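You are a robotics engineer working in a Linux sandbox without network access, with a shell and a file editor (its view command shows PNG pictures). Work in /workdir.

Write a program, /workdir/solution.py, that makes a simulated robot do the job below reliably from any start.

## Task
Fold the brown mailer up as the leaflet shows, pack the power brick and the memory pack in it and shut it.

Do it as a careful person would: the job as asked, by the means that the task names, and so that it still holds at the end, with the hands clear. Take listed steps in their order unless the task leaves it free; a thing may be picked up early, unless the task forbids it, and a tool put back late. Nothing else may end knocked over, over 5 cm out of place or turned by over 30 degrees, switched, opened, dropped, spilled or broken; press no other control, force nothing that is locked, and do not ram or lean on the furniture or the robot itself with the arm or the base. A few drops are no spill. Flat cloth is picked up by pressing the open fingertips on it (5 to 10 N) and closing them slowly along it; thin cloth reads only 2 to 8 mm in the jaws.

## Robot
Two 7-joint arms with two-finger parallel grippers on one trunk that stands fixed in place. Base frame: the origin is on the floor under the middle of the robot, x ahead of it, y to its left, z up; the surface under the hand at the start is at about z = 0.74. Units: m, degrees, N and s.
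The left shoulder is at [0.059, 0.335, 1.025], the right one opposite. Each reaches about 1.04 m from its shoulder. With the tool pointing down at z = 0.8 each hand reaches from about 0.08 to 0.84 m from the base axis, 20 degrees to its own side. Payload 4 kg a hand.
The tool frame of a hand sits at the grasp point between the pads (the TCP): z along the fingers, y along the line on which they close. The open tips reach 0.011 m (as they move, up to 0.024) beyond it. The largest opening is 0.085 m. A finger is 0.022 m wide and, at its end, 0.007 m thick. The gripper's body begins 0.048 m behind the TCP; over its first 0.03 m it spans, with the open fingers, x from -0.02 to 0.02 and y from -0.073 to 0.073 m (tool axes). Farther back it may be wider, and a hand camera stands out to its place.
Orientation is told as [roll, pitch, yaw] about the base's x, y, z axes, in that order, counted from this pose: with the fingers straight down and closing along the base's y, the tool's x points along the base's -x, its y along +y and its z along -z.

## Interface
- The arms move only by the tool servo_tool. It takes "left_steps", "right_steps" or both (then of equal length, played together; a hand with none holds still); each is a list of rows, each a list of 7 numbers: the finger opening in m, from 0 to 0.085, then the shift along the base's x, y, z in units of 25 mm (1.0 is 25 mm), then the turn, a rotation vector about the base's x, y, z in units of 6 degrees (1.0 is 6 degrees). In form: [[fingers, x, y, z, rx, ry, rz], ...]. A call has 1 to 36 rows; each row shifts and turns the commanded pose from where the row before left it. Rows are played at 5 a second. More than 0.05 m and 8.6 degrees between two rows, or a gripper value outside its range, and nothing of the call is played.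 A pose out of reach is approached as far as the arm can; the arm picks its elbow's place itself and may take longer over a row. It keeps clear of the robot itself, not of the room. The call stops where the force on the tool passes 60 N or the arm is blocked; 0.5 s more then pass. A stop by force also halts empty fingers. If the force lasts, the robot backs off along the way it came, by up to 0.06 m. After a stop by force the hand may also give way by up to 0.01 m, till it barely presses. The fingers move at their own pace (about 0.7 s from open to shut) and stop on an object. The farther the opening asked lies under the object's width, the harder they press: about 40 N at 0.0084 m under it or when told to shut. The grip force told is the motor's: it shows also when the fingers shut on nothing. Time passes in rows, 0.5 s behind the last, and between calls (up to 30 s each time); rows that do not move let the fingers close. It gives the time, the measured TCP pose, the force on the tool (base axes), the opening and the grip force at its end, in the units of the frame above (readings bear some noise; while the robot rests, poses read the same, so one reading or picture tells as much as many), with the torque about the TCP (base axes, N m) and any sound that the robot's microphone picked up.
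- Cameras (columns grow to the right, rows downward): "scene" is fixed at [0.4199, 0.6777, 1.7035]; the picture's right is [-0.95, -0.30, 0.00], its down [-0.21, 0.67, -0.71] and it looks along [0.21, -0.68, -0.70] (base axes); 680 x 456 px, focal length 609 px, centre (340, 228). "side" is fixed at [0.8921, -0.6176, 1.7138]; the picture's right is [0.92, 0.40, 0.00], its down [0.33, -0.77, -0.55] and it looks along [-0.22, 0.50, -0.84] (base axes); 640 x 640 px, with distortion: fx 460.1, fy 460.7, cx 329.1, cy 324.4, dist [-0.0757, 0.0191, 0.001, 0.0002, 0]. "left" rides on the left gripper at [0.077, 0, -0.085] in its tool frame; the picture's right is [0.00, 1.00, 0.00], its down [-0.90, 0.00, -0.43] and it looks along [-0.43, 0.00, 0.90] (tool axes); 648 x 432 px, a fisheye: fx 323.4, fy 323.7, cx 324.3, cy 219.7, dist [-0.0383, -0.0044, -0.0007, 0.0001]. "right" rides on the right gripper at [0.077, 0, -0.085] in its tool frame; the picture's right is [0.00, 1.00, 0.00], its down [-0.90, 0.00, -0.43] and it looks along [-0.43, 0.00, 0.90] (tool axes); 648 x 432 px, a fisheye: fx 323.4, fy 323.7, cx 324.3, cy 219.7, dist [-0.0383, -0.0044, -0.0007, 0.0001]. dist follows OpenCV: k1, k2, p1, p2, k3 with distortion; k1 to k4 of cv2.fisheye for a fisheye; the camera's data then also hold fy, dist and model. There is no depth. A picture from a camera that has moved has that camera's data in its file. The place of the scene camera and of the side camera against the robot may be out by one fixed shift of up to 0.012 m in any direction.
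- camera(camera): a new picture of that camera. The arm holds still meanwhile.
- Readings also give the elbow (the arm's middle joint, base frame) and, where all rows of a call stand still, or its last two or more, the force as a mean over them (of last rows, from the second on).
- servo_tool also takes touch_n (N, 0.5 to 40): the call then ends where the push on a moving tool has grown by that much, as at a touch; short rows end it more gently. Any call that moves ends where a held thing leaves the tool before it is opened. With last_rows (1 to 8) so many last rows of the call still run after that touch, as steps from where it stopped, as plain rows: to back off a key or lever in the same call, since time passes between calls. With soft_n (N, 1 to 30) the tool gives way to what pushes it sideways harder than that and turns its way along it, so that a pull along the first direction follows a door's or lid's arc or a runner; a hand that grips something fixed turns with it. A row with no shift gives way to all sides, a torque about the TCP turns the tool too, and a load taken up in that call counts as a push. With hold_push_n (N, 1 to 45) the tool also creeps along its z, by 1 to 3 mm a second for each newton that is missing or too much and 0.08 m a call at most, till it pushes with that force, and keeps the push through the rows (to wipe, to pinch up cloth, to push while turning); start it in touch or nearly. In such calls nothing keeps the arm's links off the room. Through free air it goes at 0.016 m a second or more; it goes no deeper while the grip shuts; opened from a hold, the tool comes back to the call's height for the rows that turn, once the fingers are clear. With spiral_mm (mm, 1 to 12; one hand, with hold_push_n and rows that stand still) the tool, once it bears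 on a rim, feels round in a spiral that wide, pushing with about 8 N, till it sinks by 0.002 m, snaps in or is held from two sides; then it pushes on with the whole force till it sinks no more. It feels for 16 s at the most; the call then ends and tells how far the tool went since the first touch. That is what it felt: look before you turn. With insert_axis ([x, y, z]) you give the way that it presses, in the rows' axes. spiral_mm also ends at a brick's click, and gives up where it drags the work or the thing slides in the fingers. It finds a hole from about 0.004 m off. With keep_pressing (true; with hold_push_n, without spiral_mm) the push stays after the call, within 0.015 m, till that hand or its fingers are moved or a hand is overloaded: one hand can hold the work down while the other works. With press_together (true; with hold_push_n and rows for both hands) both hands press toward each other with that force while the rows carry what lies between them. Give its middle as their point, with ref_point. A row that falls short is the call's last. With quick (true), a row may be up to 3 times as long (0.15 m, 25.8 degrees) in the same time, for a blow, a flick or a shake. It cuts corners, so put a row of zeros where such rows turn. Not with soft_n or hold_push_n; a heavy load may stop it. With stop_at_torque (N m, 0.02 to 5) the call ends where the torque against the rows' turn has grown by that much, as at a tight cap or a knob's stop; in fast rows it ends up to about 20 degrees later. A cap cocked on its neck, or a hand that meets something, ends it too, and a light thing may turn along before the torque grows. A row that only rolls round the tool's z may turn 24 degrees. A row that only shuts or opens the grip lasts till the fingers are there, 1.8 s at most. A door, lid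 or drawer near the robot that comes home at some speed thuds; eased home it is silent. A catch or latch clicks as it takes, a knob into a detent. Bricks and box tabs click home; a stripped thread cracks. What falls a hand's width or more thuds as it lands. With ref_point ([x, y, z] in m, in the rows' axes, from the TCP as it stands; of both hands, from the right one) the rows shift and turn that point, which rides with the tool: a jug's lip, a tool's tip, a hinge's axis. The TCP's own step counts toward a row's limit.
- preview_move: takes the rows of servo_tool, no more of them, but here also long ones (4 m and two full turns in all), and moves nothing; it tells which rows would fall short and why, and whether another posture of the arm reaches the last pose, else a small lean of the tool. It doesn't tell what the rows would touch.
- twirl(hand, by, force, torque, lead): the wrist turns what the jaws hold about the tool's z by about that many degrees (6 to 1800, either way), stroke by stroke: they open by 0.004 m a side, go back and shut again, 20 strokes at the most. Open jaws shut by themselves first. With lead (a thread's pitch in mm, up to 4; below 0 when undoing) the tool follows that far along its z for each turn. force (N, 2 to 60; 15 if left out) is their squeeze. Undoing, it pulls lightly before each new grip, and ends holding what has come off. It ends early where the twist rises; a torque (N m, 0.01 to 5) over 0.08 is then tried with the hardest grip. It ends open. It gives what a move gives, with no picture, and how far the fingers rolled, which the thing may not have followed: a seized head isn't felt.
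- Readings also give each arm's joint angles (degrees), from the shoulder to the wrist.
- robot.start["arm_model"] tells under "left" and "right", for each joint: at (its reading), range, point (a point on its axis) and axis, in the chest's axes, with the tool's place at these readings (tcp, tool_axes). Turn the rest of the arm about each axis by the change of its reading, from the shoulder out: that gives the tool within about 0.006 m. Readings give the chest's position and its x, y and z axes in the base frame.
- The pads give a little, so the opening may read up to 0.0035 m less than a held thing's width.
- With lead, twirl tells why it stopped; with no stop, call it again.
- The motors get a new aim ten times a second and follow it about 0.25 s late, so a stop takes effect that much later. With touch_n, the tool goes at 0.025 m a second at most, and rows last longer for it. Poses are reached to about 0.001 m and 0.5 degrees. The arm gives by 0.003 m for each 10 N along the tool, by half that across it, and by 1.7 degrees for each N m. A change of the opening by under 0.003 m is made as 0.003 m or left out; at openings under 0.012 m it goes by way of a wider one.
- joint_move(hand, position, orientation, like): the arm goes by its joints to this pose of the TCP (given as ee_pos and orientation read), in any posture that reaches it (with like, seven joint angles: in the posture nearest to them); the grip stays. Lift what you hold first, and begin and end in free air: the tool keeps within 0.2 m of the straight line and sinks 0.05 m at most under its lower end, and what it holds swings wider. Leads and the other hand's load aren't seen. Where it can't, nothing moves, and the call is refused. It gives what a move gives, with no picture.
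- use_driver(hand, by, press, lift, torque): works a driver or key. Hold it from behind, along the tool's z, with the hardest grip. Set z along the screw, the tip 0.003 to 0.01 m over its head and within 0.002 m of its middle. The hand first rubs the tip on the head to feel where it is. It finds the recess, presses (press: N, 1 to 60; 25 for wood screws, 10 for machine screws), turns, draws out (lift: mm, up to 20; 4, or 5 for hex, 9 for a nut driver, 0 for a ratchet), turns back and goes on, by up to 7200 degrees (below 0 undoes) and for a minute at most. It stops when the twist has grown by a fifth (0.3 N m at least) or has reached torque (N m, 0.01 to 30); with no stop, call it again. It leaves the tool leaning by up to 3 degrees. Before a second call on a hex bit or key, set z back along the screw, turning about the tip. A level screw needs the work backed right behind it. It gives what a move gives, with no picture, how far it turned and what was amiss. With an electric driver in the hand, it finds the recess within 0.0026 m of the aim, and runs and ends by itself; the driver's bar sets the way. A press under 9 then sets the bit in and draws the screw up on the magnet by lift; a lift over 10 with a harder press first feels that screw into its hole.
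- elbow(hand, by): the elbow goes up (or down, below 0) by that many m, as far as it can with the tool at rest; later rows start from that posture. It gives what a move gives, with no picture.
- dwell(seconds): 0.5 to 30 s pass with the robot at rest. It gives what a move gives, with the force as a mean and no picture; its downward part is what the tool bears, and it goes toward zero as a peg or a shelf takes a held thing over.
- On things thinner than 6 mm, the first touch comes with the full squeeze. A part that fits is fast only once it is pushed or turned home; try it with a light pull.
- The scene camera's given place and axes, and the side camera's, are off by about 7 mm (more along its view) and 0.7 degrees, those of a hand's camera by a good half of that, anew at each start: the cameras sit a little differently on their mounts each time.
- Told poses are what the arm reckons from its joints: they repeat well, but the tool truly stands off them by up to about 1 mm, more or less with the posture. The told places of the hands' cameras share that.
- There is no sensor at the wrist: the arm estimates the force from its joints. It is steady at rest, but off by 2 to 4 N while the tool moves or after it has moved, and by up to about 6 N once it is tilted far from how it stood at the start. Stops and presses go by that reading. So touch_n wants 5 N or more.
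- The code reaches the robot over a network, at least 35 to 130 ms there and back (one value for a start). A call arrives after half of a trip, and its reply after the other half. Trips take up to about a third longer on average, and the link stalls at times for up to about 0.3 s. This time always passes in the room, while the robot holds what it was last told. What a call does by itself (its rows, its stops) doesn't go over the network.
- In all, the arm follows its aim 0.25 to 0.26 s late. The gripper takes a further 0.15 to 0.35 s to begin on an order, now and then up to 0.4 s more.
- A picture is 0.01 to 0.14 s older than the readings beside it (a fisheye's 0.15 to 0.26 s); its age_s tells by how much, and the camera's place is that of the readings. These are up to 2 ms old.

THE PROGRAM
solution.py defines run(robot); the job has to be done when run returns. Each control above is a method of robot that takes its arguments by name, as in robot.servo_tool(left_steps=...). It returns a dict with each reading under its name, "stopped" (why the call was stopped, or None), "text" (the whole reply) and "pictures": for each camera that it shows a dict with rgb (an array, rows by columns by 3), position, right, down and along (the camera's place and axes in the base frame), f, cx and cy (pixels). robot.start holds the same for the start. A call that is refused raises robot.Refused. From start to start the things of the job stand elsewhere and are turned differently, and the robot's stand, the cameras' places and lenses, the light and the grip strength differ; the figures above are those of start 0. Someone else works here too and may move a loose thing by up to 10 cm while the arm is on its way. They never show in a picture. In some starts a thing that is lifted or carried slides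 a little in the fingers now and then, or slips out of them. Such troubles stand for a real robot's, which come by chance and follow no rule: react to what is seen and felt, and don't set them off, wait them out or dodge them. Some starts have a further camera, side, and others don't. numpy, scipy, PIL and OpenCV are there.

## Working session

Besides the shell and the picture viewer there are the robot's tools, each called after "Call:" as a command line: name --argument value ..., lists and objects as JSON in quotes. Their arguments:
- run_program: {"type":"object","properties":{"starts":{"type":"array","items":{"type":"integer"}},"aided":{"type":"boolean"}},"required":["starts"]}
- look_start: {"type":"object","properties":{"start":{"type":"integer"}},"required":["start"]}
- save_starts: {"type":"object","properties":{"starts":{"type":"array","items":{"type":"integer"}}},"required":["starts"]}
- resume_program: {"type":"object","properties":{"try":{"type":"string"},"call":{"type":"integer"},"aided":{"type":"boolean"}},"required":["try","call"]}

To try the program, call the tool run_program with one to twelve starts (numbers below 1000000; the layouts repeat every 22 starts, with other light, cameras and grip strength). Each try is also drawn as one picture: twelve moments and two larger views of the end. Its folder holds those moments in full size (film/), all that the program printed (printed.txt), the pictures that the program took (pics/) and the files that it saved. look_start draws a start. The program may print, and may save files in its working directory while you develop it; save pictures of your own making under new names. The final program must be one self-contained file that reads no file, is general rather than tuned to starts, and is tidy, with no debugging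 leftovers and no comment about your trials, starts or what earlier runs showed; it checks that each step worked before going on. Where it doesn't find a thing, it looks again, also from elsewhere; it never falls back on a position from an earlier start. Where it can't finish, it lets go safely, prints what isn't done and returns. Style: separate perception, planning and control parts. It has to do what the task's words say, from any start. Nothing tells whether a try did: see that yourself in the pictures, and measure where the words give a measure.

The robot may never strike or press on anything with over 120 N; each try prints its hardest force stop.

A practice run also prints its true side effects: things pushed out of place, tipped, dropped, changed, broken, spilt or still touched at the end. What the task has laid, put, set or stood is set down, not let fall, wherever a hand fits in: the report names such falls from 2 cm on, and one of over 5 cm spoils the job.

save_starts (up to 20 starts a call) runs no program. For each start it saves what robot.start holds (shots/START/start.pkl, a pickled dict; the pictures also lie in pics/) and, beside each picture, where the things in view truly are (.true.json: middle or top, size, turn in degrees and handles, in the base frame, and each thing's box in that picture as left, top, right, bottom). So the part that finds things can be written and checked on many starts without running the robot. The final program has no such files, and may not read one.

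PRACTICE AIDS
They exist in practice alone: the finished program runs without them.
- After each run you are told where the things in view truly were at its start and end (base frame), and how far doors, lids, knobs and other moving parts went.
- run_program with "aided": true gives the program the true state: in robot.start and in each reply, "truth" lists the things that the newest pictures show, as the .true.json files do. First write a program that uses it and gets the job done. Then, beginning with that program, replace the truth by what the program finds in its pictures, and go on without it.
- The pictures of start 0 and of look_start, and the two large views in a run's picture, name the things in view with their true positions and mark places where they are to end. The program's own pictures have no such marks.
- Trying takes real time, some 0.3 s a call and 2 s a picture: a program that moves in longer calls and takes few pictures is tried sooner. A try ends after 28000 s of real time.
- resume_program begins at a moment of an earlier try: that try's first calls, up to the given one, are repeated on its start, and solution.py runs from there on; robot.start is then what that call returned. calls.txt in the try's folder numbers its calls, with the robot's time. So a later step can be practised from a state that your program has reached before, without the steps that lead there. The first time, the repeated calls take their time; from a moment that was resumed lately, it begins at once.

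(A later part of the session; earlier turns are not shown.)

```bash
cd /workdir && sed -n 1,420p solution.py
```

```text
"""Fold the brown mailer, pack the power brick and the memory pack in it and shut it.

Lengths are in millimetres and angles in degrees.  The mailer's own frame has its origin under
the middle of the bottom panel, X along the long side and Y toward the lid.

Parts: geometry (what hands and mailer look like), perception (where things are), planning
(which paths to take), control (playing them on the robot) and the job that ties them together.
"""
import re
from contextlib import suppress
from functools import partial
from typing import NamedTuple

import cv2
import numpy as np
from scipy import ndimage
from scipy.spatial import cKDTree
from scipy.spatial.transform import Rotation


# ======================================================================================
# Geometry
# ======================================================================================

TABLE_TOP = 740.0
CARD = 2.8
HANDS = ("left", "right")
SIDE = {"left": -1, "right": 1}
OTHER = {"left": "right", "right": "left"}
UP = np.array([0.0, 0.0, 1.0])
TOOL_DOWN = np.diag([-1.0, 1.0, -1.0])


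class Trouble(Exception):
    """A step did not go as planned."""


def sin(degrees):
    return np.sin(np.radians(degrees))


def cos(degrees):
    return np.cos(np.radians(degrees))


def wrap(degrees, about=0.0):
    return (degrees - about + 180.0) % 360.0 - 180.0 + about


def bearing(vector):
    return np.degrees(np.arctan2(vector[1], vector[0]))


def rotation(vector):
    """The rotation matrix of a rotation vector given in degrees."""
    return cv2.Rodrigues(np.radians(np.asarray(vector, float)))[0]


def rotation_between(start, end):
    return Rotation.from_matrix(end @ start.T).as_rotvec(degrees=True)


def fingertip_reach(opening):
    """How far the fingertips stand beyond the tool centre point at this opening."""
    return np.sqrt(57.5 ** 2 - (opening / 2 - 5.7) ** 2) - 33.0


class Pose(NamedTuple):
    """A hand: tool centre point, attitude and jaw opening, in the base frame."""

    point: np.ndarray
    attitude: np.ndarray
    opening: float = 0.0

    def shifted(self, vector):
        return self._replace(point=self.point + vector)

    def raised(self, height):
        return self.shifted(height * UP)

    def backed(self, distance):
        return self.shifted(-distance * self.attitude[:, 2])

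    def opened(self, opening):
        return self._replace(opening=opening)


class Frame:
    """A place on the table top."""

    def __init__(self, x, y, yaw):
        self.x, self.y, self.yaw = float(x), float(y), float(yaw)
        self.origin = np.array([self.x, self.y, TABLE_TOP])
        self.axes = rotation(UP * self.yaw)

    def point(self, local):
        return self.origin + self.vector(local)

    def vector(self, local):
        return np.asarray(local, float) @ self.axes.T

    def local(self, point):
        return (np.asarray(point, float) - self.origin) @ self.axes

    def toward(self, goal, part):
        return Frame(self.x + (goal.x - self.x) * part, self.y + (goal.y - self.y) * part,
                     self.yaw + wrap(goal.yaw - self.yaw) * part)

    def near(self, other, distance, turn):
        return (np.hypot(self.x - other.x, self.y - other.y) <= distance
                and abs(wrap(self.yaw - other.yaw)) <= turn)

    def attitude(self, heading, lean=0.0, toward=None):
        """Fingers down, the camera on the side of `heading`, the wrist leaning `toward`."""
        toward = heading if toward is None else toward
        tilt = rotation([-sin(toward) * lean, cos(toward) * lean, 0])
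        return self.axes @ tilt @ rotation(UP * (heading + 180)) @ TOOL_DOWN

    def tip(self, local, attitude, opening=0.0, edge=0.0):
        """The pose that puts the fingertips' middle, or a point `edge` beside it, on `local`."""
        offset = attitude @ [edge, 0, fingertip_reach(opening)]
        return Pose(self.point(local) - offset, attitude, opening)


BASE = Frame(0, 0, 0)


def outward(hand, angle=0.0):
    """A direction in the mailer's frame, given for the right hand and mirrored for the left."""
    return 90 + SIDE[hand] * (angle - 90)


class Panel(NamedTuple):
    parent: str
    hinge: tuple
    axis: tuple
    outline: np.ndarray


def blank_panels():
    """The panels of the flat blank, each hinged on its parent; folding up counts positive."""
    def symmetric(half):
        return half + [(-x, y) for x, y in half[::-1]]

    corner = [(62 + 25 * cos(a), 285.5 + 25 * sin(a)) for a in (0, 22.5, 45, 67.5, 90)]
    ear = [(100, 64.5), (154, 64.5), (158.2, 70), (158.2, 112.5), (133.7, 126), (100, 128.5)]
    wing = [(92.2, 131.5), (112, 138), (122, 144.5), (132, 154), (141.7, 168), (151, 182),
            (151, 220), (92.2, 241.5)]
    front = [(0, -119.4), (7, -122.3), (10, -129.4), (100, -129.4), (100, -61.4)]
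    panels = {
        "bottom": (None, (0, 0), (1, 0), symmetric([(103.3, -61.4), (103.3, 61.4)])),
        "front": ("bottom", (0, -61.4), (-1, 0), symmetric(front)[:-1]),
        "back": ("bottom", (0, 61.4), (1, 0), symmetric([(100, 61.4), (100, 129.5)])),
        "lid": ("back", (0, 129.5), (1, 0), symmetric([(92.2, 129.5), (92.2, 249)])),
        "flap": ("lid", (0, 249), (1, 0), symmetric([(87, 249)] + corner)),
    }
    for hand, side in SIDE.items():
        for name, parent, hinge, outline in (
            ("front ear", "front", 100, [(x, -y) for x, y in ear]),
            ("back ear", "back", 100, ear),
            ("wing", "lid", 92.2, wing),
            ("outer", "bottom", 103.3, [(103.3, -63), (171.3, -63), (171.3, 63), (103.3, 63)]),
            ("top", f"{hand} outer", 171.3,
             [(171.3, -59.6), (178.3, -59.6), (178.3, 59.6), (171.3, 59.6)]),
            ("inner", f"{hand} top", 178.3,
             [(178.3, -59.6), (245.3, -56.6), (245.3, 56.6), (178.3, 59.6)]),
        ):
            panels[f"{hand} {name}"] = (parent, (side * hinge, 0), (0, -side),
                                        [(side * x, y) for x, y in outline])
    return {name: Panel(parent, hinge, axis, np.array(outline, float))
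            for name, (parent, hinge, axis, outline) in panels.items()}


PANELS = blank_panels()


def placement(panel, angles):
    """Rotation and shift that take a panel's middle plane from the flat blank to its place."""
    parent, hinge, axis, _ = PANELS[panel]
    if parent is None:
        return np.eye(3), UP * CARD / 2
    turn, shift = placement(parent, angles)
    fold, pivot = rotation(np.r_[axis, 0] * angles.get(panel, 0.0)), np.r_[hinge, 0]
    return turn @ fold, turn @ (pivot - fold @ pivot) + shift


def on_panel(panel, angles, x, y, z=0.0):
    turn, shift = placement(panel, angles)
    return turn @ [x, y, z] + shift


def outer_face(panel, angles, x, y):
    """A point on the side of a panel that lay on the table, and that side's normal."""
    turn, shift = placement(panel, angles)
    return turn @ [x, y, -CARD / 2] + shift, -turn[:, 2]


class Mailer(NamedTuple):
    """Where the mailer lies and how far each panel is folded."""

    frame: Frame
    angles: dict

    def angle(self, panel):
        return self.angles.get(panel, 0.0)

    def folded(self, angles):
        return Mailer(self.frame, {**self.angles, **angles})

    def at(self, frame):
        return Mailer(frame, self.angles)

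    def outlines(self):
        """Each panel's outline in the base frame."""
        outlines = {}
        for name, panel in PANELS.items():
            turn, shift = placement(name, self.angles)
            outlines[name] = self.frame.point(panel.outline @ turn[:, :2].T + shift)
        return outlines


class Item(NamedTuple):
    """A thing to be packed, where it was last seen, and how far off its middle it is held."""

    name: str
    colour: str
    length: float
    width: float
    height: float
    frame: Frame = None
    slid: float = 0.0

    def at(self, frame):
        return self._replace(frame=frame)

    def corners(self, z=0.0):
        return self.frame.point([(x * self.length / 2, y * self.width / 2, z)
                                 for x, y in ((1, 1), (-1, 1), (-1, -1), (1, -1))])


BRICK = Item("power brick", "black", 96, 42, 24)
MEMORY = Item("memory pack", "teal", 90, 52, 18)
ITEMS = (MEMORY, BRICK)


class Table(NamedTuple):
    """The free part of the table top: from its front edge to the leaflet, and end to end."""

    front: float
    back: float
    right: float
    left: float


CAMERA_PLACE = np.array([77.0, 0.0, -85.0])
SHOULDER = {hand: np.array([59.0, -335.0 * SIDE[hand], 1025.0]) for hand in HANDS}
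WRIST_BEHIND = 286.0


def hand_spheres(pose):
    """Centres and radii of spheres that stand for a hand, its camera and its wrist."""
    half, tip = pose.opening / 2, fingertip_reach(pose.opening)
    spheres = [(0, 0, -70, 26), (0, 0, -115, 40), (0, 0, -180, 42), (0, 0, -250, 42),
               (81, 0, -96, 20)]
    for side in (1, -1):
        spheres += [(x, side * (half + 3.5), tip - z, 4) for x in (-7, 7) for z in (4, 14, 24)]
        spheres += [(0, side * (half + 15), tip - 48, 15), (0, side * 50, -65, 20)]
    spheres = np.array(spheres)
    return np.c_[pose.point + spheres[:, :3] @ pose.attitude.T, spheres[:, 3]]


def wrist_from_shoulder(hand, pose):
    return pose.backed(WRIST_BEHIND).point - SHOULDER[hand]


class Arm:
    """Kinematics of one arm, for many postures at once."""

    def __init__(self, model, chest, chest_axes):
        self.zero = np.array(model["at"], float)
        self.limits = np.array(model["range"], float)
        self.points = 1000 * (np.array(model["point"]) @ chest_axes + chest)
        self.axes = np.array(model["axis"]) @ chest_axes
        self.axes /= np.linalg.norm(self.axes, axis=1, keepdims=True)
        self.cross = np.cross(np.eye(3), self.axes[:, None])
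        self.tool = 1000 * (np.array(model["tcp"]) @ chest_axes + chest)
        self.attitude = (np.array(model["tool_axes"]) @ chest_axes).T

    def forward(self, postures):
        """Tool points, tool attitudes, joint points and joint axes."""
        change = (postures - self.zero)[:, :, None, None]
        turns = np.eye(3) + sin(change) * self.cross + (1 - cos(change)) * (self.cross @ self.cross)
        turn, shift = np.tile(np.eye(3), (len(postures), 1, 1)), np.zeros((len(postures), 3))
        points, axes = [], []
        for joint, (point, axis) in enumerate(zip(self.points, self.axes)):
            points.append(turn @ point + shift)
            axes.append(turn @ axis)
            turn = turn @ turns[:, joint]
            shift = points[-1] - turn @ point
        return (turn @ self.tool + shift, turn @ self.attitude,
                np.stack(points, 1), np.stack(axes, 1))

    def linearised(self, postures, pose):
        """Jacobians, what is missing to `pose` (a radian counts 300 mm), and joint points."""
        tool, attitude, points, axes = self.forward(postures)
        twist = Rotation.from_matrix(pose.attitude @ attitude.transpose(0, 2, 1)).as_rotvec()
        jacobian = np.concatenate([np.cross(axes, tool[:, None] - points), 300 * axes], 2)
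        return jacobian.transpose(0, 2, 1), np.c_[pose.point - tool, 300 * twist], points

    def follow(self, postures, pose, rounds=3):
        """The least joint motion to `pose`, as the servo takes it; also the miss and the joints."""
        for _ in range(rounds):
            jacobian, missing, _ = self.linearised(postures, pose)
            square = jacobian @ jacobian.transpose(0, 2, 1) + 100 * np.eye(6)
            step = jacobian.transpose(0, 2, 1) @ np.linalg.solve(square, missing[..., None])
            step = np.degrees(step[..., 0])
            step /= np.maximum(1, np.abs(step).max(1, keepdims=True) / 20)
            postures = np.clip(postures + step, *self.limits.T)
        _, missing, points = self.linearised(postures, pose)
        return postures, np.linalg.norm(missing, axis=1), points

    def swivels(self, posture, pose, steps=9):
        """The postures that reach `pose` with the elbow swung to either side, in order."""
        middle = self.follow(np.array([posture], float), pose, 40)[0]
        chains, ends, ways = [middle], np.repeat(middle, 2, 0), None
        for _ in range(steps):
            idle = np.linalg.svd(self.linearised(ends, pose)[0])[2][:, -1]
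            ways = idle[:1] * [[1], [-1]] if ways is None else ways
            ways = idle * np.sign(np.sum(idle * ways, 1, keepdims=True))
            ends = self.follow(ends + 18 * ways, pose, 4)[0]
            chains = [ends[:1]] + chains + [ends[1:]]
        return np.vstack(chains)


# ======================================================================================
# Perception: pictures
# ======================================================================================

def ramp(values, zero, one):
    return np.clip((values - zero) / (one - zero), 0, 1)


def blurred(image, width=1.5):
    return cv2.GaussianBlur(image.astype(np.float32), (0, 0), width)


def unit(vectors):
    return vectors / np.maximum(np.linalg.norm(vectors, axis=-1, keepdims=True), 1e-9)


def mean_of_known(layers, weights=1.0):
    weights = np.isfinite(layers) * weights
    return (np.nan_to_num(layers) * weights).sum(0) / np.maximum(weights.sum(0), 1e-9)


class Grid:
    """Square cells on the table top; rows run along x."""

    def __init__(self, cell, x=(240, 1160), y=(-840, 840)):
        self.cell, self.corner = cell, np.array([x[0], y[0]], float)
        plane = np.mgrid[x[0]:x[1]:cell, y[0]:y[1]:cell].transpose(1, 2, 0)
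        self.points = np.dstack([plane, np.full(plane.shape[:2], TABLE_TOP)])

    def drawn(self, outlines):
        """A mask of the cells that the outlines cover."""
        mask = np.zeros(self.points.shape[:2], np.uint8)
        for outline in outlines:
            cells = (np.asarray(outline)[:, 1::-1] - self.corner[::-1]) / self.cell
            cv2.fillPoly(mask, [np.rint(16 * cells).astype(np.int32)], 1, shift=4)
        return mask


class View:
    """A hand camera's picture, sorted by colour into table, card, pale, teal and black.

    `mount` is how the camera really sits: a shift and a rotation vector in its own axes.
    `usual_tone` is the table's tone in the camera's first picture, unless this is the first.
    """

    def __init__(self, hand, picture, mount, usual_tone):
        self.hand, self.mount = hand, mount
        self.told_place = 1000 * np.array(picture["position"], float)
        self.told_axes = np.array([picture[axis] for axis in ("right", "down", "along")], float)
        self.focal = np.array([picture["f"], picture["fy"]])
        self.centre = np.array([picture["cx"], picture["cy"]])
        self.distortion = np.r_[picture["dist"][::-1], 1]
        rows, columns = np.indices(picture["rgb"].shape[:2])
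        self.blind = np.hypot(columns - self.centre[0], rows - self.centre[1]) > self.centre[0] - 10
        self.sort_colours(blurred(picture["rgb"], 0.7), usual_tone)
        self.mask_fingers()

    def table_tone(self, measures, usual):
        """The light, warmth and redness of the table where it is neither shaded nor glaring."""
        pixels = self.pixels(Grid(6, (470, 800), (-520, 500)).points)
        light, warmth, redness, glaring = (self.read(image, pixels) for image in measures)
        wooden = glaring < 0.05
        if usual is None:
            lit = light > np.nanpercentile(light, 80) - 0.9
            wooden &= lit & (warmth > np.percentile(warmth[lit], 70) - 0.15)
        else:
            departure = np.abs(np.dstack([light, warmth, redness]) - usual)
            wooden &= (departure < (1.3, 0.07, 0.04)).all(2)
            if wooden.sum() < 200:
                return usual
        least_red = np.percentile(redness[wooden], 5) + 0.009
        wooden &= redness < least_red + 0.025
        return np.array([np.median(light[wooden]), np.median(warmth[wooden]), least_red])

    def sort_colours(self, rgb, usual_tone):
        """Redness is a hue that shadows leave alone; all measures count from the table's."""
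        red, green, blue = np.log(rgb + 4).transpose(2, 0, 1)
        glare = rgb[..., 0] > 246
        measures = np.array([blurred(green), blurred(red - blue),
                             blurred(red - green + 0.55 * (blue - green)), blurred(glare)])
        self.tone = self.table_tone(measures, usual_tone)
        light, warmth, redness = measures[:3] - self.tone[:, None, None]
        warm = ramp(warmth, -0.17, -0.11) * ramp(light, -1.7, -1.4)
        self.light = green - self.tone[0]
        self.wood = np.where(glare, ramp(warmth, -0.35, -0.3), warm * ramp(redness, 0.05, 0.02))
        self.card = ~glare * warm * ramp(redness, 0.015, 0.055) * ramp(redness, 0.2, 0.16)
```

Call:
run_program --starts '[112,113,114,115,116,117,118,119,120,121,122,123]'

```text
start 112: the program ran to its end; ended at 1070 s after 426 calls; force stops 0; side effects: none; picture: runs/087_start112/film.png
truly, at the start (base frame, m): brown mailer middle [0.587, 0.089, 0.741], turned -107.0 degrees; power brick middle [0.812, 0.339, 0.752], turned 128.0 degrees; brown mailer inside top [0.591, 0.088, 0.743], turned -107.0 degrees; memory pack middle [0.64, -0.186, 0.749], turned 153.0 degrees; brown mailer right inner wall middle [0.526, -0.114, 0.741], turned to 0.0 degrees (shut 90.0, open 0.0); brown mailer right wall top middle [0.537, -0.079, 0.741], turned to 0.0 degrees (shut 90.0, open 0.0); brown mailer right front ear middle [0.46, -0.006, 0.741], turned to -0.0 degrees (shut 90.0, open 0.0); brown mailer right outer wall middle [0.548, -0.043, 0.741], turned to 0.0 degrees (shut 90.0, open 0.0); brown mailer right back ear middle [0.641, -0.061, 0.741], turned to 0.0 degrees (shut 90.0, open 0.0); brown mailer front wall middle [0.496, 0.116, 0.741], turned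 to 0.0 degrees (shut 90.0, open 0.0); brown mailer right lid wing middle [0.735, -0.079, 0.741], turned to 0.0 degrees (shut 90.0, open 0.0)
truly, at the end (base frame, m): brown mailer middle [0.554, 0.034, 0.741], turned -91.0 degrees; power brick middle [0.562, 0.051, 0.755], turned 178.0 degrees; brown mailer inside top [0.558, 0.034, 0.743], turned -91.0 degrees; memory pack middle [0.562, -0.019, 0.752], turned -176.0 degrees; brown mailer right wall top middle [0.552, -0.066, 0.809], turned to 91.1 degrees (shut 90.0, open 0.0); brown mailer left wall top middle [0.556, 0.135, 0.809], turned to 92.8 degrees (shut 90.0, open 0.0); brown mailer right front ear middle [0.517, -0.065, 0.775], turned to 89.5 degrees (shut 90.0, open 0.0); brown mailer right outer wall middle [0.552, -0.069, 0.776], turned to 89.6 degrees (shut 90.0, open 0.0); brown mailer right lid wing middle [0.553, -0.058, 0.782], turned to 89.5 degrees (shut 90.0, open 0.0); brown mailer left front ear middle [0.522, 0.135, 0.775], turned to 89.5 degrees (shut 90.0, open 0.0); brown mailer right inner wall middle [0.552, -0.062, 0.776], turned to 88.3 degrees (shut 90.0, open 0.0); brown mailer left outer wall middle [0.556, 0.138, 0.776], turned to 89.6 degrees (shut 90.0, open 0.0); brown mailer left lid wing middle [0.557, 0.126, 0.782], turned to 91.2 degrees (shut 90.0, open 0.0); brown mailer left inner wall middle [0.556, 0.131, 0.776], turned to 86.6 degrees (shut 90.0, open 0.0); brown mailer right back ear middle [0.585, -0.066, 0.774], turned to 89.6 degrees (shut 90.0, open 0.0); brown mailer left back ear middle [0.59, 0.134, 0.774], turned to 89.6 degrees (shut 90.0, open 0.0)
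truly, parts that move: brown mailer right inner wall turns from 90 (shut) to 0 (open) degrees: 0 at the start, 0 to 107.8 on the way, 88.3 at the end; brown mailer right wall top turns from 90 (shut) to 0 (open) degrees: 0 at the start, 0 to 98 on the way, 91.1 at the end; brown mailer right front ear turns from 90 (shut) to 0 (open) degrees: -0 at the start, -1.9 to 149.7 on the way, 89.5 at the end; brown mailer right outer wall turns from 90 (shut) to 0 (open) degrees: 0 at the start, 0 to 93.3 on the way, 89.6 at the end; brown mailer right back ear turns from 90 (shut) to 0 (open) degrees: 0 at the start, -1.1 to 146.9 on the way, 89.6 at the end; brown mailer front wall turns from 90 (shut) to 0 (open) degrees: 0 at the start, 0 to 135.3 on the way, 89.2 at the end; brown mailer right lid wing turns from 90 (shut) to 0 (open) degrees: 0 at the start, -0.7 to 155.2 on the way, 89.5 at the end; brown mailer left front ear turns from 90 (shut) to 0 (open) degrees: -0 at the start, -1.9 to 149.6 on the way, 89.5 at the end
The mailer is folded, packed and shut.

start 113: the program ran to its end; ended at 1059 s after 412 calls; force stops 0; side effects: none; picture: runs/087_start113/film.png
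truly, at the start (base frame, m): brown mailer middle [0.614, -0.22, 0.741], turned -21.0 degrees; power brick middle [0.456, 0.141, 0.752], turned 47.0 degrees; brown mailer inside top [0.615, -0.216, 0.743], turned -21.0 degrees; memory pack middle [0.679, -0.468, 0.749], turned -20.0 degrees; brown mailer left lid wing middle [0.572, 0.0, 0.741], turned to 0.0 degrees (shut 90.0, open 0.0); brown mailer left back ear middle [0.529, -0.086, 0.741], turned to 0.0 degrees (shut 90.0, open 0.0); brown mailer lid middle [0.682, -0.043, 0.741], turned to -0.0 degrees (shut 90.0, open 0.0); brown mailer front wall middle [0.579, -0.308, 0.741], turned to 0.0 degrees (shut 90.0, open 0.0); brown mailer tuck flap middle [0.714, 0.041, 0.741], turned to -0.0 degrees (shut 90.0, open 0.0); brown mailer back wall middle [0.648, -0.13, 0.741], turned to -0.0 degrees (shut 90.0, open 0.0); brown mailer left front ear middle [0.461, -0.262, 0.741], turned to -0.0 degrees (shut 90.0, open 0.0); brown mailer left outer wall middle [0.485, -0.17, 0.741], turned to 0.0 degrees (shut 90.0, open 0.0); brown mailer left wall top middle [0.45, -0.157, 0.741], turned to 0.0 degrees (shut 90.0, open 0.0); brown mailer left inner wall middle [0.416, -0.144, 0.741], turned to 0.0 degrees (shut 90.0, open 0.0); brown mailer right front ear middle [0.699, -0.353, 0.741], turned to -0.0 degrees (shut 90.0, open 0.0); brown mailer right lid wing middle [0.792, -0.084, 0.741], turned to 0.0 degrees (shut 90.0, open 0.0)
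truly, at the end (base frame, m): brown mailer middle [0.556, 0.035, 0.741], turned -91.0 degrees; power brick middle [0.562, 0.053, 0.755], turned 178.0 degrees; brown mailer inside top [0.56, 0.035, 0.743], turned -91.0 degrees; memory pack middle [0.561, -0.018, 0.752], turned 2.0 degrees; brown mailer right wall top middle [0.553, -0.065, 0.809], turned to 92.9 degrees (shut 90.0, open 0.0); brown mailer left wall top middle [0.558, 0.136, 0.809], turned to 92.3 degrees (shut 90.0, open 0.0); brown mailer left front ear middle [0.524, 0.136, 0.775], turned to 89.5 degrees (shut 90.0, open 0.0); brown mailer right front ear middle [0.519, -0.064, 0.775], turned to 89.5 degrees (shut 90.0, open 0.0); brown mailer right lid wing middle [0.554, -0.055, 0.783], turned to 93.3 degrees (shut 90.0, open 0.0); brown mailer right outer wall middle [0.553, -0.068, 0.776], turned to 89.6 degrees (shut 90.0, open 0.0); brown mailer left lid wing middle [0.558, 0.127, 0.783], turned to 90.8 degrees (shut 90.0, open 0.0); brown mailer left outer wall middle [0.558, 0.139, 0.776], turned to 89.6 degrees (shut 90.0, open 0.0); brown mailer right inner wall middle [0.553, -0.061, 0.776], turned to 86.5 degrees (shut 90.0, open 0.0); brown mailer left inner wall middle [0.558, 0.132, 0.776], turned to 87.1 degrees (shut 90.0, open 0.0); brown mailer right back ear middle [0.587, -0.065, 0.774], turned to 89.6 degrees (shut 90.0, open 0.0); brown mailer left back ear middle [0.591, 0.135, 0.774], turned to 89.6 degrees (shut 90.0, open 0.0)
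truly, parts that move: brown mailer left lid wing turns from 90 (shut) to 0 (open) degrees: 0 at the start, -0.9 to 157.2 on the way, 90.8 at the end; brown mailer left back ear turns from 90 (shut) to 0 (open) degrees: 0 at the start, -3.5 to 148.1 on the way, 89.6 at the end; brown mailer lid turns from 90 (shut) to 0 (open) degrees: -0 at the start, -3 to 90.2 on the way, 90.2 at the end; brown mailer front wall turns from 90 (shut) to 0 (open) degrees: 0 at the start, 0 to 135 on the way, 89.2 at the end; brown mailer tuck flap turns from 90 (shut) to 0 (open) degrees: -0 at the start, -0 to 117.3 on the way, 89.5 at the end; brown mailer back wall turns from 90 (shut) to 0 (open) degrees: -0 at the start, -0.1 to 136.9 on the way, 91.1 at the end; brown mailer left front ear turns from 90 (shut) to 0 (open) degrees: -0 at the start, -1.4 to 150.4 on the way, 89.5 at the end; brown mailer left outer wall turns from 90 (shut) to 0 (open) degrees: 0 at the start, -0.1 to 90.4 on the way, 89.6 at the end
The mailer is folded, packed and shut.

start 114: the program ran to its end; ended at 1113 s after 439 calls; force stops 0; side effects: none; picture: runs/087_start114/film.png
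truly, at the start (base frame, m): brown mailer middle [0.569, 0.202, 0.741], turned 179.0 degrees; power brick middle [0.679, 0.453, 0.752], turned 41.0 degrees; brown mailer inside top [0.569, 0.198, 0.743], turned 179.0 degrees; memory pack middle [0.586, -0.292, 0.749], turned 71.0 degrees; brown mailer front wall middle [0.571, 0.297, 0.741], turned to 0.0 degrees (shut 90.0, open 0.0); brown mailer right front ear middle [0.444, 0.299, 0.741], turned to -0.0 degrees (shut 90.0, open 0.0); brown mailer left front ear middle [0.699, 0.293, 0.741], turned to -0.0 degrees (shut 90.0, open 0.0); brown mailer right outer wall middle [0.432, 0.205, 0.741], turned to 0.0 degrees (shut 90.0, open 0.0); brown mailer right wall top middle [0.394, 0.206, 0.741], turned to 0.0 degrees (shut 90.0, open 0.0); brown mailer left outer wall middle [0.707, 0.199, 0.741], turned to 0.0 degrees (shut 90.0, open 0.0); brown mailer tuck flap middle [0.563, -0.078, 0.741], turned to -0.0 degrees (shut 90.0, open 0.0); brown mailer right lid wing middle [0.448, 0.014, 0.741], turned to 0.0 degrees (shut 90.0, open 0.0); brown mailer right inner wall middle [0.357, 0.206, 0.741], turned to 0.0 degrees (shut 90.0, open 0.0); brown mailer back wall middle [0.567, 0.106, 0.741], turned to -0.0 degrees (shut 90.0, open 0.0); brown mailer right back ear middle [0.44, 0.11, 0.741], turned to 0.0 degrees (shut 90.0, open 0.0); brown mailer left wall top middle [0.744, 0.198, 0.741], turned to 0.0 degrees (shut 90.0, open 0.0)
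truly, at the end (base frame, m): brown mailer middle [0.551, 0.035, 0.741], turned -90.0 degrees; power brick middle [0.558, 0.052, 0.755], turned -180.0 degrees; brown mailer inside top [0.555, 0.035, 0.743], turned -90.0 degrees; memory pack middle [0.561, -0.02, 0.752], turned -175.0 degrees; brown mailer right wall top middle [0.551, -0.065, 0.81], turned to 90.2 degrees (shut 90.0, open 0.0); brown mailer left wall top middle [0.551, 0.135, 0.809], turned to 92.7 degrees (shut 90.0, open 0.0); brown mailer right front ear middle [0.516, -0.065, 0.775], turned to 89.5 degrees (shut 90.0, open 0.0); brown mailer left front ear middle [0.517, 0.135, 0.775], turned to 89.5 degrees (shut 90.0, open 0.0); brown mailer right outer wall middle [0.551, -0.069, 0.776], turned to 89.6 degrees (shut 90.0, open 0.0); brown mailer right lid wing middle [0.551, -0.057, 0.782], turned to 91.4 degrees (shut 90.0, open 0.0); brown mailer left outer wall middle [0.551, 0.138, 0.776], turned to 89.6 degrees (shut 90.0, open 0.0); brown mailer left lid wing middle [0.552, 0.126, 0.782], turned to 92.2 degrees (shut 90.0, open 0.0); brown mailer right inner wall middle [0.551, -0.062, 0.776], turned to 89.2 degrees (shut 90.0, open 0.0); brown mailer left inner wall middle [0.551, 0.131, 0.776], turned to 86.7 degrees (shut 90.0, open 0.0); brown mailer right back ear middle [0.584, -0.065, 0.774], turned to 89.6 degrees (shut 90.0, open 0.0); brown mailer left back ear middle [0.584, 0.135, 0.774], turned to 89.6 degrees (shut 90.0, open 0.0)
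truly, parts that move: brown mailer front wall turns from 90 (shut) to 0 (open) degrees: 0 at the start, 0 to 135.3 on the way, 89.2 at the end; brown mailer right front ear turns from 90 (shut) to 0 (open) degrees: -0 at the start, -1.8 to 147.9 on the way, 89.5 at the end; brown mailer left front ear turns from 90 (shut) to 0 (open) degrees: -0 at the start, -1.8 to 151.9 on the way, 89.5 at the end; brown mailer right outer wall turns from 90 (shut) to 0 (open) degrees: 0 at the start, 0 to 93.2 on the way, 89.6 at the end; brown mailer right wall top turns from 90 (shut) to 0 (open) degrees: 0 at the start, 0 to 98.2 on the way, 90.2 at the end; brown mailer left outer wall turns from 90 (shut) to 0 (open) degrees: 0 at the start, -0.1 to 90.4 on the way, 89.6 at the end; brown mailer tuck flap turns from 90 (shut) to 0 (open) degrees: -0 at the start, -0 to 117.6 on the way, 88.7 at the end; brown mailer right lid wing turns from 90 (shut) to 0 (open) degrees: 0 at the start, -1.6 to 157.9 on the way, 91.4 at the end
The mailer is folded, packed and shut.

start 115: the program ran to its end; ended at 1041 s after 414 calls; force stops 0; side effects: none; picture: runs/087_start115/film.png
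truly, at the start (base frame, m): brown mailer middle [0.536, -0.106, 0.741], turned -113.0 degrees; power brick middle [0.656, 0.335, 0.752], turned -118.0 degrees; brown mailer inside top [0.54, -0.108, 0.743], turned -113.0 degrees; memory pack middle [0.634, -0.407, 0.749], turned 152.0 degrees; brown mailer left front ear middle [0.498, 0.048, 0.741], turned to -0.0 degrees (shut 90.0, open 0.0); brown mailer left inner wall middle [0.618, 0.089, 0.741], turned to 0.0 degrees (shut 90.0, open 0.0); brown mailer left wall top middle [0.603, 0.055, 0.741], turned to 0.0 degrees (shut 90.0, open 0.0); brown mailer left outer wall middle [0.589, 0.02, 0.741], turned to 0.0 degrees (shut 90.0, open 0.0); brown mailer left back ear middle [0.672, -0.025, 0.741], turned to 0.0 degrees (shut 90.0, open 0.0); brown mailer front wall middle [0.448, -0.07, 0.741], turned to 0.0 degrees (shut 90.0, open 0.0); brown mailer right wall top middle [0.468, -0.268, 0.741], turned to 0.0 degrees (shut 90.0, open 0.0); brown mailer right inner wall middle [0.454, -0.302, 0.741], turned to 0.0 degrees (shut 90.0, open 0.0); brown mailer right outer wall middle [0.483, -0.233, 0.741], turned to 0.0 degrees (shut 90.0, open 0.0); brown mailer right back ear middle [0.573, -0.26, 0.741], turned to 0.0 degrees (shut 90.0, open 0.0); brown mailer right front ear middle [0.4, -0.188, 0.741], turned to -0.0 degrees (shut 90.0, open 0.0); brown mailer back wall middle [0.624, -0.143, 0.741], turned to -0.0 degrees (shut 90.0, open 0.0)
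truly, at the end (base frame, m): brown mailer middle [0.555, 0.035, 0.741], turned -91.0 degrees; power brick middle [0.562, 0.05, 0.755], turned -1.0 degrees; brown mailer inside top [0.559, 0.035, 0.743], turned -91.0 degrees; memory pack middle [0.564, -0.02, 0.752], turned -176.0 degrees; brown mailer right wall top middle [0.554, -0.065, 0.809], turned to 92.3 degrees (shut 90.0, open 0.0); brown mailer left wall top middle [0.556, 0.135, 0.809], turned to 92.6 degrees (shut 90.0, open 0.0); brown mailer right front ear middle [0.519, -0.065, 0.775], turned to 89.5 degrees (shut 90.0, open 0.0); brown mailer left front ear middle [0.521, 0.135, 0.775], turned to 89.5 degrees (shut 90.0, open 0.0); brown mailer right outer wall middle [0.554, -0.069, 0.776], turned to 89.6 degrees (shut 90.0, open 0.0); brown mailer right lid wing middle [0.554, -0.057, 0.782], turned to 91.1 degrees (shut 90.0, open 0.0); brown mailer left outer wall middle [0.556, 0.138, 0.776], turned to 89.6 degrees (shut 90.0, open 0.0); brown mailer left lid wing middle [0.556, 0.126, 0.782], turned to 91.7 degrees (shut 90.0, open 0.0); brown mailer right inner wall middle [0.554, -0.062, 0.776], turned to 87.1 degrees (shut 90.0, open 0.0); brown mailer left inner wall middle [0.556, 0.131, 0.776], turned to 86.8 degrees (shut 90.0, open 0.0); brown mailer right back ear middle [0.587, -0.066, 0.774], turned to 89.6 degrees (shut 90.0, open 0.0); brown mailer left back ear middle [0.589, 0.135, 0.774], turned to 89.6 degrees (shut 90.0, open 0.0)
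truly, parts that move: brown mailer left front ear turns from 90 (shut) to 0 (open) degrees: -0 at the start, -1.6 to 149 on the way, 89.5 at the end; brown mailer left inner wall turns from 90 (shut) to 0 (open) degrees: 0 at the start, 0 to 109.7 on the way, 86.8 at the end; brown mailer left wall top turns from 90 (shut) to 0 (open) degrees: 0 at the start, 0 to 99.4 on the way, 92.6 at the end; brown mailer left outer wall turns from 90 (shut) to 0 (open) degrees: 0 at the start, -0.1 to 90.4 on the way, 89.6 at the end; brown mailer left back ear turns from 90 (shut) to 0 (open) degrees: 0 at the start, -3.7 to 150.1 on the way, 89.6 at the end; brown mailer front wall turns from 90 (shut) to 0 (open) degrees: 0 at the start, 0 to 135.1 on the way, 89.2 at the end; brown mailer right wall top turns from 90 (shut) to 0 (open) degrees: 0 at the start, 0 to 99.1 on the way, 92.3 at the end; brown mailer right inner wall turns from 90 (shut) to 0 (open) degrees: 0 at the start, 0 to 109.6 on the way, 87.1 at the end
Trying again: the right hand does not hold what it should
The mailer is folded, packed and shut.

start 116: the program ran to its end; ended at 1054 s after 422 calls; force stops 0; side effects: none; picture: runs/087_start116/film.png
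truly, at the start (base frame, m): brown mailer middle [0.483, 0.045, 0.741], turned -122.0 degrees; power brick middle [0.698, 0.312, 0.752], turned 180.0 degrees; brown mailer inside top [0.486, 0.042, 0.743], turned -122.0 degrees; memory pack middle [0.569, -0.351, 0.749], turned 84.0 degrees; brown mailer left inner wall middle [0.595, 0.224, 0.741], turned to 0.0 degrees (shut 90.0, open 0.0); brown mailer left wall top middle [0.575, 0.193, 0.741], turned to 0.0 degrees (shut 90.0, open 0.0); brown mailer left front ear middle [0.47, 0.203, 0.741], turned to -0.0 degrees (shut 90.0, open 0.0); brown mailer left outer wall middle [0.555, 0.161, 0.741], turned to 0.0 degrees (shut 90.0, open 0.0); brown mailer left back ear middle [0.63, 0.103, 0.741], turned to 0.0 degrees (shut 90.0, open 0.0); brown mailer right inner wall middle [0.371, -0.135, 0.741], turned to 0.0 degrees (shut 90.0, open 0.0); brown mailer right wall top middle [0.39, -0.104, 0.741], turned to 0.0 degrees (shut 90.0, open 0.0); brown mailer front wall middle [0.402, 0.095, 0.741], turned to 0.0 degrees (shut 90.0, open 0.0); brown mailer right back ear middle [0.495, -0.113, 0.741], turned to 0.0 degrees (shut 90.0, open 0.0); brown mailer right outer wall middle [0.41, -0.072, 0.741], turned to 0.0 degrees (shut 90.0, open 0.0); brown mailer right lid wing middle [0.582, -0.156, 0.741], turned to 0.0 degrees (shut 90.0, open 0.0); brown mailer left lid wing middle [0.706, 0.044, 0.741], turned to 0.0 degrees (shut 90.0, open 0.0)
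truly, at the end (base frame, m): brown mailer middle [0.553, 0.06, 0.741], turned -90.0 degrees; power brick middle [0.559, 0.077, 0.755], turned 1.0 degrees; brown mailer inside top [0.557, 0.06, 0.743], turned -90.0 degrees; memory pack middle [0.564, 0.006, 0.752], turned -175.0 degrees; brown mailer right wall top middle [0.553, -0.04, 0.81], turned to 90.0 degrees (shut 90.0, open 0.0); brown mailer left wall top middle [0.553, 0.16, 0.809], turned to 92.7 degrees (shut 90.0, open 0.0); brown mailer right front ear middle [0.519, -0.04, 0.775], turned to 89.5 degrees (shut 90.0, open 0.0); brown mailer left front ear middle [0.519, 0.16, 0.775], turned to 89.5 degrees (shut 90.0, open 0.0); brown mailer right outer wall middle [0.553, -0.043, 0.776], turned to 89.6 degrees (shut 90.0, open 0.0); brown mailer right lid wing middle [0.554, -0.031, 0.782], turned to 92.3 degrees (shut 90.0, open 0.0); brown mailer left outer wall middle [0.553, 0.164, 0.776], turned to 89.6 degrees (shut 90.0, open 0.0); brown mailer left lid wing middle [0.554, 0.152, 0.782], turned to 91.1 degrees (shut 90.0, open 0.0); brown mailer right inner wall middle [0.553, -0.036, 0.776], turned to 89.4 degrees (shut 90.0, open 0.0); brown mailer left inner wall middle [0.553, 0.157, 0.776], turned to 86.7 degrees (shut 90.0, open 0.0); brown mailer right back ear middle [0.586, -0.04, 0.774], turned to 89.6 degrees (shut 90.0, open 0.0); brown mailer left back ear middle [0.586, 0.16, 0.774], turned to 89.6 degrees (shut 90.0, open 0.0)
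truly, parts that move: brown mailer left inner wall turns from 90 (shut) to 0 (open) degrees: 0 at the start, 0 to 110.2 on the way, 86.7 at the end; brown mailer left wall top turns from 90 (shut) to 0 (open) degrees: 0 at the start, 0 to 98.7 on the way, 92.7 at the end; brown mailer left front ear turns from 90 (shut) to 0 (open) degrees: -0 at the start, -2.1 to 148.8 on the way, 89.5 at the end; brown mailer left outer wall turns from 90 (shut) to 0 (open) degrees: 0 at the start, -0.1 to 90.4 on the way, 89.6 at the end; brown mailer left back ear turns from 90 (shut) to 0 (open) degrees: 0 at the start, -3.5 to 151.7 on the way, 89.6 at the end; brown mailer right inner wall turns from 90 (shut) to 0 (open) degrees: 0 at the start, 0 to 108.7 on the way, 89.4 at the end; brown mailer right wall top turns from 90 (shut) to 0 (open) degrees: 0 at the start, 0 to 98.1 on the way, 90 at the end; brown mailer front wall turns from 90 (shut) to 0 (open) degrees: 0 at the start, 0 to 135.4 on the way, 89.2 at the end
The mailer is folded, packed and shut.

start 117: the program ran to its end; ended at 1038 s after 409 calls; force stops 0; side effects: none; picture: runs/087_start117/film.png
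truly, at the start (base frame, m): brown mailer middle [0.597, -0.016, 0.741], turned -84.0 degrees; power brick middle [0.829, 0.24, 0.752], turned 134.0 degrees; brown mailer inside top [0.601, -0.016, 0.743], turned -84.0 degrees; memory pack middle [0.737, -0.381, 0.749], turned -16.0 degrees; brown mailer left inner wall middle [0.575, 0.194, 0.741], turned to 0.0 degrees (shut 90.0, open 0.0); brown mailer right front ear middle [0.516, -0.153, 0.741], turned to -0.0 degrees (shut 90.0, open 0.0); brown mailer left wall top middle [0.579, 0.158, 0.741], turned to 0.0 degrees (shut 90.0, open 0.0); brown mailer left front ear middle [0.49, 0.101, 0.741], turned to -0.0 degrees (shut 90.0, open 0.0); brown mailer left outer wall middle [0.582, 0.12, 0.741], turned to 0.0 degrees (shut 90.0, open 0.0); brown mailer right wall top middle [0.615, -0.19, 0.741], turned to 0.0 degrees (shut 90.0, open 0.0); brown mailer right outer wall middle [0.611, -0.153, 0.741], turned to 0.0 degrees (shut 90.0, open 0.0); brown mailer right inner wall middle [0.619, -0.227, 0.741], turned to 0.0 degrees (shut 90.0, open 0.0); brown mailer front wall middle [0.502, -0.026, 0.741], turned to 0.0 degrees (shut 90.0, open 0.0); brown mailer left back ear middle [0.677, 0.12, 0.741], turned to 0.0 degrees (shut 90.0, open 0.0); brown mailer right back ear middle [0.704, -0.133, 0.741], turned to 0.0 degrees (shut 90.0, open 0.0); brown mailer back wall middle [0.692, -0.006, 0.741], turned to -0.0 degrees (shut 90.0, open 0.0)
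truly, at the end (base frame, m): brown mailer middle [0.569, 0.033, 0.741], turned -91.0 degrees; power brick middle [0.579, 0.048, 0.755], turned 179.0 degrees; brown mailer inside top [0.573, 0.033, 0.743], turned -91.0 degrees; memory pack middle [0.579, -0.023, 0.752], turned 4.0 degrees; brown mailer right wall top middle [0.568, -0.067, 0.809], turned to 92.3 degrees (shut 90.0, open 0.0); brown mailer left wall top middle [0.571, 0.133, 0.809], turned to 92.8 degrees (shut 90.0, open 0.0); brown mailer right front ear middle [0.534, -0.067, 0.775], turned to 89.5 degrees (shut 90.0, open 0.0); brown mailer left front ear middle [0.537, 0.134, 0.775], turned to 89.5 degrees (shut 90.0, open 0.0); brown mailer right outer wall middle [0.568, -0.07, 0.776], turned to 89.6 degrees (shut 90.0, open 0.0); brown mailer right lid wing middle [0.569, -0.058, 0.782], turned to 91.5 degrees (shut 90.0, open 0.0); brown mailer left outer wall middle [0.571, 0.137, 0.776], turned to 89.6 degrees (shut 90.0, open 0.0); brown mailer left lid wing middle [0.571, 0.123, 0.782], turned to 93.5 degrees (shut 90.0, open 0.0); brown mailer right inner wall middle [0.568, -0.063, 0.776], turned to 87.1 degrees (shut 90.0, open 0.0); brown mailer left inner wall middle [0.571, 0.129, 0.776], turned to 86.6 degrees (shut 90.0, open 0.0); brown mailer right back ear middle [0.601, -0.068, 0.774], turned to 89.6 degrees (shut 90.0, open 0.0); brown mailer left back ear middle [0.604, 0.133, 0.774], turned to 89.6 degrees (shut 90.0, open 0.0)
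truly, parts that move: brown mailer left inner wall turns from 90 (shut) to 0 (open) degrees: 0 at the start, 0 to 107.7 on the way, 86.6 at the end; brown mailer right front ear turns from 90 (shut) to 0 (open) degrees: -0 at the start, -2.5 to 143.9 on the way, 89.5 at the end; brown mailer left wall top turns from 90 (shut) to 0 (open) degrees: 0 at the start, 0 to 99.2 on the way, 92.8 at the end; brown mailer left front ear turns from 90 (shut) to 0 (open) degrees: -0 at the start, -2.5 to 150.2 on the way, 89.5 at the end; brown mailer left outer wall turns from 90 (shut) to 0 (open) degrees: 0 at the start, -0.1 to 90.4 on the way, 89.6 at the end; brown mailer right wall top turns from 90 (shut) to 0 (open) degrees: 0 at the start, 0 to 98.4 on the way, 92.3 at the end; brown mailer right outer wall turns from 90 (shut) to 0 (open) degrees: 0 at the start, 0 to 93.2 on the way, 89.6 at the end; brown mailer right inner wall turns from 90 (shut) to 0 (open) degrees: 0 at the start, 0 to 109.8 on the way, 87.1 at the end
The mailer is folded, packed and shut.

start 118: the program ran to its end; ended at 1110 s after 441 calls; force stops 0; side effects: none; picture: runs/087_start118/film.png
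truly, at the start (base frame, m): brown mailer middle [0.56, 0.138, 0.741], turned -127.0 degrees; power brick middle [0.789, 0.353, 0.752], turned 98.0 degrees; brown mailer inside top [0.563, 0.136, 0.743], turned -127.0 degrees; memory pack middle [0.716, -0.258, 0.749], turned -50.0 degrees; brown mailer right inner wall middle [0.432, -0.03, 0.741], turned to 0.0 degrees (shut 90.0, open 0.0); brown mailer right wall top middle [0.454, -0.001, 0.741], turned to 0.0 degrees (shut 90.0, open 0.0); brown mailer front wall middle [0.484, 0.196, 0.741], turned to 0.0 degrees (shut 90.0, open 0.0); brown mailer left front ear middle [0.562, 0.297, 0.741], turned to -0.0 degrees (shut 90.0, open 0.0); brown mailer right outer wall middle [0.477, 0.029, 0.741], turned to 0.0 degrees (shut 90.0, open 0.0); brown mailer right back ear middle [0.558, -0.02, 0.741], turned to 0.0 degrees (shut 90.0, open 0.0); brown mailer right front ear middle [0.408, 0.094, 0.741], turned to -0.0 degrees (shut 90.0, open 0.0); brown mailer right lid wing middle [0.64, -0.07, 0.741], turned to 0.0 degrees (shut 90.0, open 0.0); brown mailer left outer wall middle [0.643, 0.248, 0.741], turned to 0.0 degrees (shut 90.0, open 0.0); brown mailer left wall top middle [0.666, 0.278, 0.741], turned to 0.0 degrees (shut 90.0, open 0.0); brown mailer left inner wall middle [0.688, 0.307, 0.741], turned to 0.0 degrees (shut 90.0, open 0.0); brown mailer back wall middle [0.636, 0.08, 0.741], turned to -0.0 degrees (shut 90.0, open 0.0)
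truly, at the end (base frame, m): brown mailer middle [0.552, 0.062, 0.741], turned -88.0 degrees; power brick middle [0.558, 0.079, 0.755], turned -178.0 degrees; brown mailer inside top [0.556, 0.062, 0.743], turned -88.0 degrees; memory pack middle [0.563, 0.01, 0.752], turned 7.0 degrees; brown mailer left wall top middle [0.549, 0.162, 0.809], turned to 92.4 degrees (shut 90.0, open 0.0); brown mailer right wall top middle [0.555, -0.038, 0.809], turned to 92.2 degrees (shut 90.0, open 0.0); brown mailer right front ear middle [0.521, -0.039, 0.775], turned to 89.5 degrees (shut 90.0, open 0.0); brown mailer left front ear middle [0.515, 0.161, 0.775], turned to 89.5 degrees (shut 90.0, open 0.0); brown mailer left outer wall middle [0.549, 0.166, 0.776], turned to 89.6 degrees (shut 90.0, open 0.0); brown mailer left lid wing middle [0.55, 0.154, 0.782], turned to 90.6 degrees (shut 90.0, open 0.0); brown mailer right outer wall middle [0.555, -0.041, 0.776], turned to 89.6 degrees (shut 90.0, open 0.0); brown mailer right lid wing middle [0.556, -0.029, 0.782], turned to 91.9 degrees (shut 90.0, open 0.0); brown mailer left inner wall middle [0.549, 0.159, 0.776], turned to 87.0 degrees (shut 90.0, open 0.0); brown mailer right inner wall middle [0.555, -0.034, 0.776], turned to 87.1 degrees (shut 90.0, open 0.0); brown mailer left back ear middle [0.582, 0.163, 0.774], turned to 89.6 degrees (shut 90.0, open 0.0); brown mailer right back ear middle [0.588, -0.037, 0.774], turned to 89.6 degrees (shut 90.0, open 0.0)
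truly, parts that move: brown mailer right inner wall turns from 90 (shut) to 0 (open) degrees: 0 at the start, 0 to 109.2 on the way, 87.1 at the end; brown mailer right wall top turns from 90 (shut) to 0 (open) degrees: 0 at the start, 0 to 98.1 on the way, 92.2 at the end; brown mailer front wall turns from 90 (shut) to 0 (open) degrees: 0 at the start, 0 to 135 on the way, 89.2 at the end; brown mailer left front ear turns from 90 (shut) to 0 (open) degrees: -0 at the start, -1.4 to 150.9 on the way, 89.5 at the end; brown mailer right outer wall turns from 90 (shut) to 0 (open) degrees: 0 at the start, 0 to 93.2 on the way, 89.6 at the end; brown mailer right back ear turns from 90 (shut) to 0 (open) degrees: 0 at the start, -1.1 to 147.3 on the way, 89.6 at the end; brown mailer right front ear turns from 90 (shut) to 0 (open) degrees: -0 at the start, -1.4 to 149.4 on the way, 89.5 at the end; brown mailer right lid wing turns from 90 (shut) to 0 (open) degrees: 0 at the start, 0 to 157.9 on the way, 91.9 at the end
Trying again: the right hand does not hold what it should
The mailer is folded, packed and shut.

start 119: the program ran to its end; ended at 1039 s after 417 calls; force stops 0; side effects: none; picture: runs/087_start119/film.png
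truly, at the start (base frame, m): brown mailer middle [0.446, -0.004, 0.741], turned -76.0 degrees; power brick middle [0.637, 0.251, 0.752], turned -157.0 degrees; brown mailer inside top [0.45, -0.003, 0.743], turned -76.0 degrees; memory pack middle [0.629, -0.268, 0.749], turned 5.0 degrees; brown mailer left back ear middle [0.507, 0.142, 0.741], turned to 0.0 degrees (shut 90.0, open 0.0); brown mailer left inner wall middle [0.395, 0.201, 0.741], turned to 0.0 degrees (shut 90.0, open 0.0); brown mailer left wall top middle [0.404, 0.166, 0.741], turned to 0.0 degrees (shut 90.0, open 0.0); brown mailer left lid wing middle [0.602, 0.156, 0.741], turned to 0.0 degrees (shut 90.0, open 0.0); brown mailer left outer wall middle [0.413, 0.129, 0.741], turned to 0.0 degrees (shut 90.0, open 0.0); brown mailer right outer wall middle [0.48, -0.137, 0.741], turned to 0.0 degrees (shut 90.0, open 0.0); brown mailer right front ear middle [0.386, -0.151, 0.741], turned to -0.0 degrees (shut 90.0, open 0.0); brown mailer right wall top middle [0.489, -0.174, 0.741], turned to 0.0 degrees (shut 90.0, open 0.0); brown mailer right inner wall middle [0.497, -0.209, 0.741], turned to 0.0 degrees (shut 90.0, open 0.0); brown mailer back wall middle [0.539, 0.019, 0.741], turned to -0.0 degrees (shut 90.0, open 0.0); brown mailer left front ear middle [0.324, 0.097, 0.741], turned to -0.0 degrees (shut 90.0, open 0.0); brown mailer lid middle [0.63, 0.042, 0.741], turned to -0.0 degrees (shut 90.0, open 0.0)
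truly, at the end (base frame, m): brown mailer middle [0.551, 0.035, 0.741], turned -88.0 degrees; power brick middle [0.557, 0.05, 0.755], turned 2.0 degrees; brown mailer inside top [0.555, 0.035, 0.743], turned -88.0 degrees; memory pack middle [0.565, -0.019, 0.752], turned -173.0 degrees; brown mailer left wall top middle [0.548, 0.135, 0.809], turned to 92.6 degrees (shut 90.0, open 0.0); brown mailer right wall top middle [0.554, -0.065, 0.809], turned to 92.4 degrees (shut 90.0, open 0.0); brown mailer right front ear middle [0.52, -0.066, 0.775], turned to 89.5 degrees (shut 90.0, open 0.0); brown mailer left front ear middle [0.514, 0.134, 0.775], turned to 89.5 degrees (shut 90.0, open 0.0); brown mailer left outer wall middle [0.548, 0.139, 0.776], turned to 89.6 degrees (shut 90.0, open 0.0); brown mailer right lid wing middle [0.554, -0.057, 0.782], turned to 89.9 degrees (shut 90.0, open 0.0); brown mailer right outer wall middle [0.554, -0.068, 0.776], turned to 89.6 degrees (shut 90.0, open 0.0); brown mailer left lid wing middle [0.549, 0.126, 0.782], turned to 92.3 degrees (shut 90.0, open 0.0); brown mailer right inner wall middle [0.554, -0.061, 0.776], turned to 87.0 degrees (shut 90.0, open 0.0); brown mailer left inner wall middle [0.548, 0.132, 0.776], turned to 86.8 degrees (shut 90.0, open 0.0); brown mailer left back ear middle [0.582, 0.136, 0.774], turned to 89.6 degrees (shut 90.0, open 0.0); brown mailer lid middle [0.551, 0.035, 0.807], turned to 91.0 degrees (shut 90.0, open 0.0)
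truly, parts that move: brown mailer left back ear turns from 90 (shut) to 0 (open) degrees: 0 at the start, -3.9 to 156 on the way, 89.6 at the end; brown mailer left inner wall turns from 90 (shut) to 0 (open) degrees: 0 at the start, 0 to 109 on the way, 86.8 at the end; brown mailer left wall top turns from 90 (shut) to 0 (open) degrees: 0 at the start, 0 to 99 on the way, 92.6 at the end; brown mailer left lid wing turns from 90 (shut) to 0 (open) degrees: 0 at the start, -0.8 to 159 on the way, 92.3 at the end; brown mailer left outer wall turns from 90 (shut) to 0 (open) degrees: 0 at the start, -0.1 to 90.4 on the way, 89.6 at the end; brown mailer right outer wall turns from 90 (shut) to 0 (open) degrees: 0 at the start, 0 to 93.3 on the way, 89.6 at the end; brown mailer right front ear turns from 90 (shut) to 0 (open) degrees: -0 at the start, -1.7 to 146.4 on the way, 89.5 at the end; brown mailer right wall top turns from 90 (shut) to 0 (open) degrees: 0 at the start, 0 to 98.3 on the way, 92.4 at the end
The mailer is folded, packed and shut.

start 120: the program ran to its end; ended at 1139 s after 451 calls; force stops 0; side effects: none; picture: runs/087_start120/film.png
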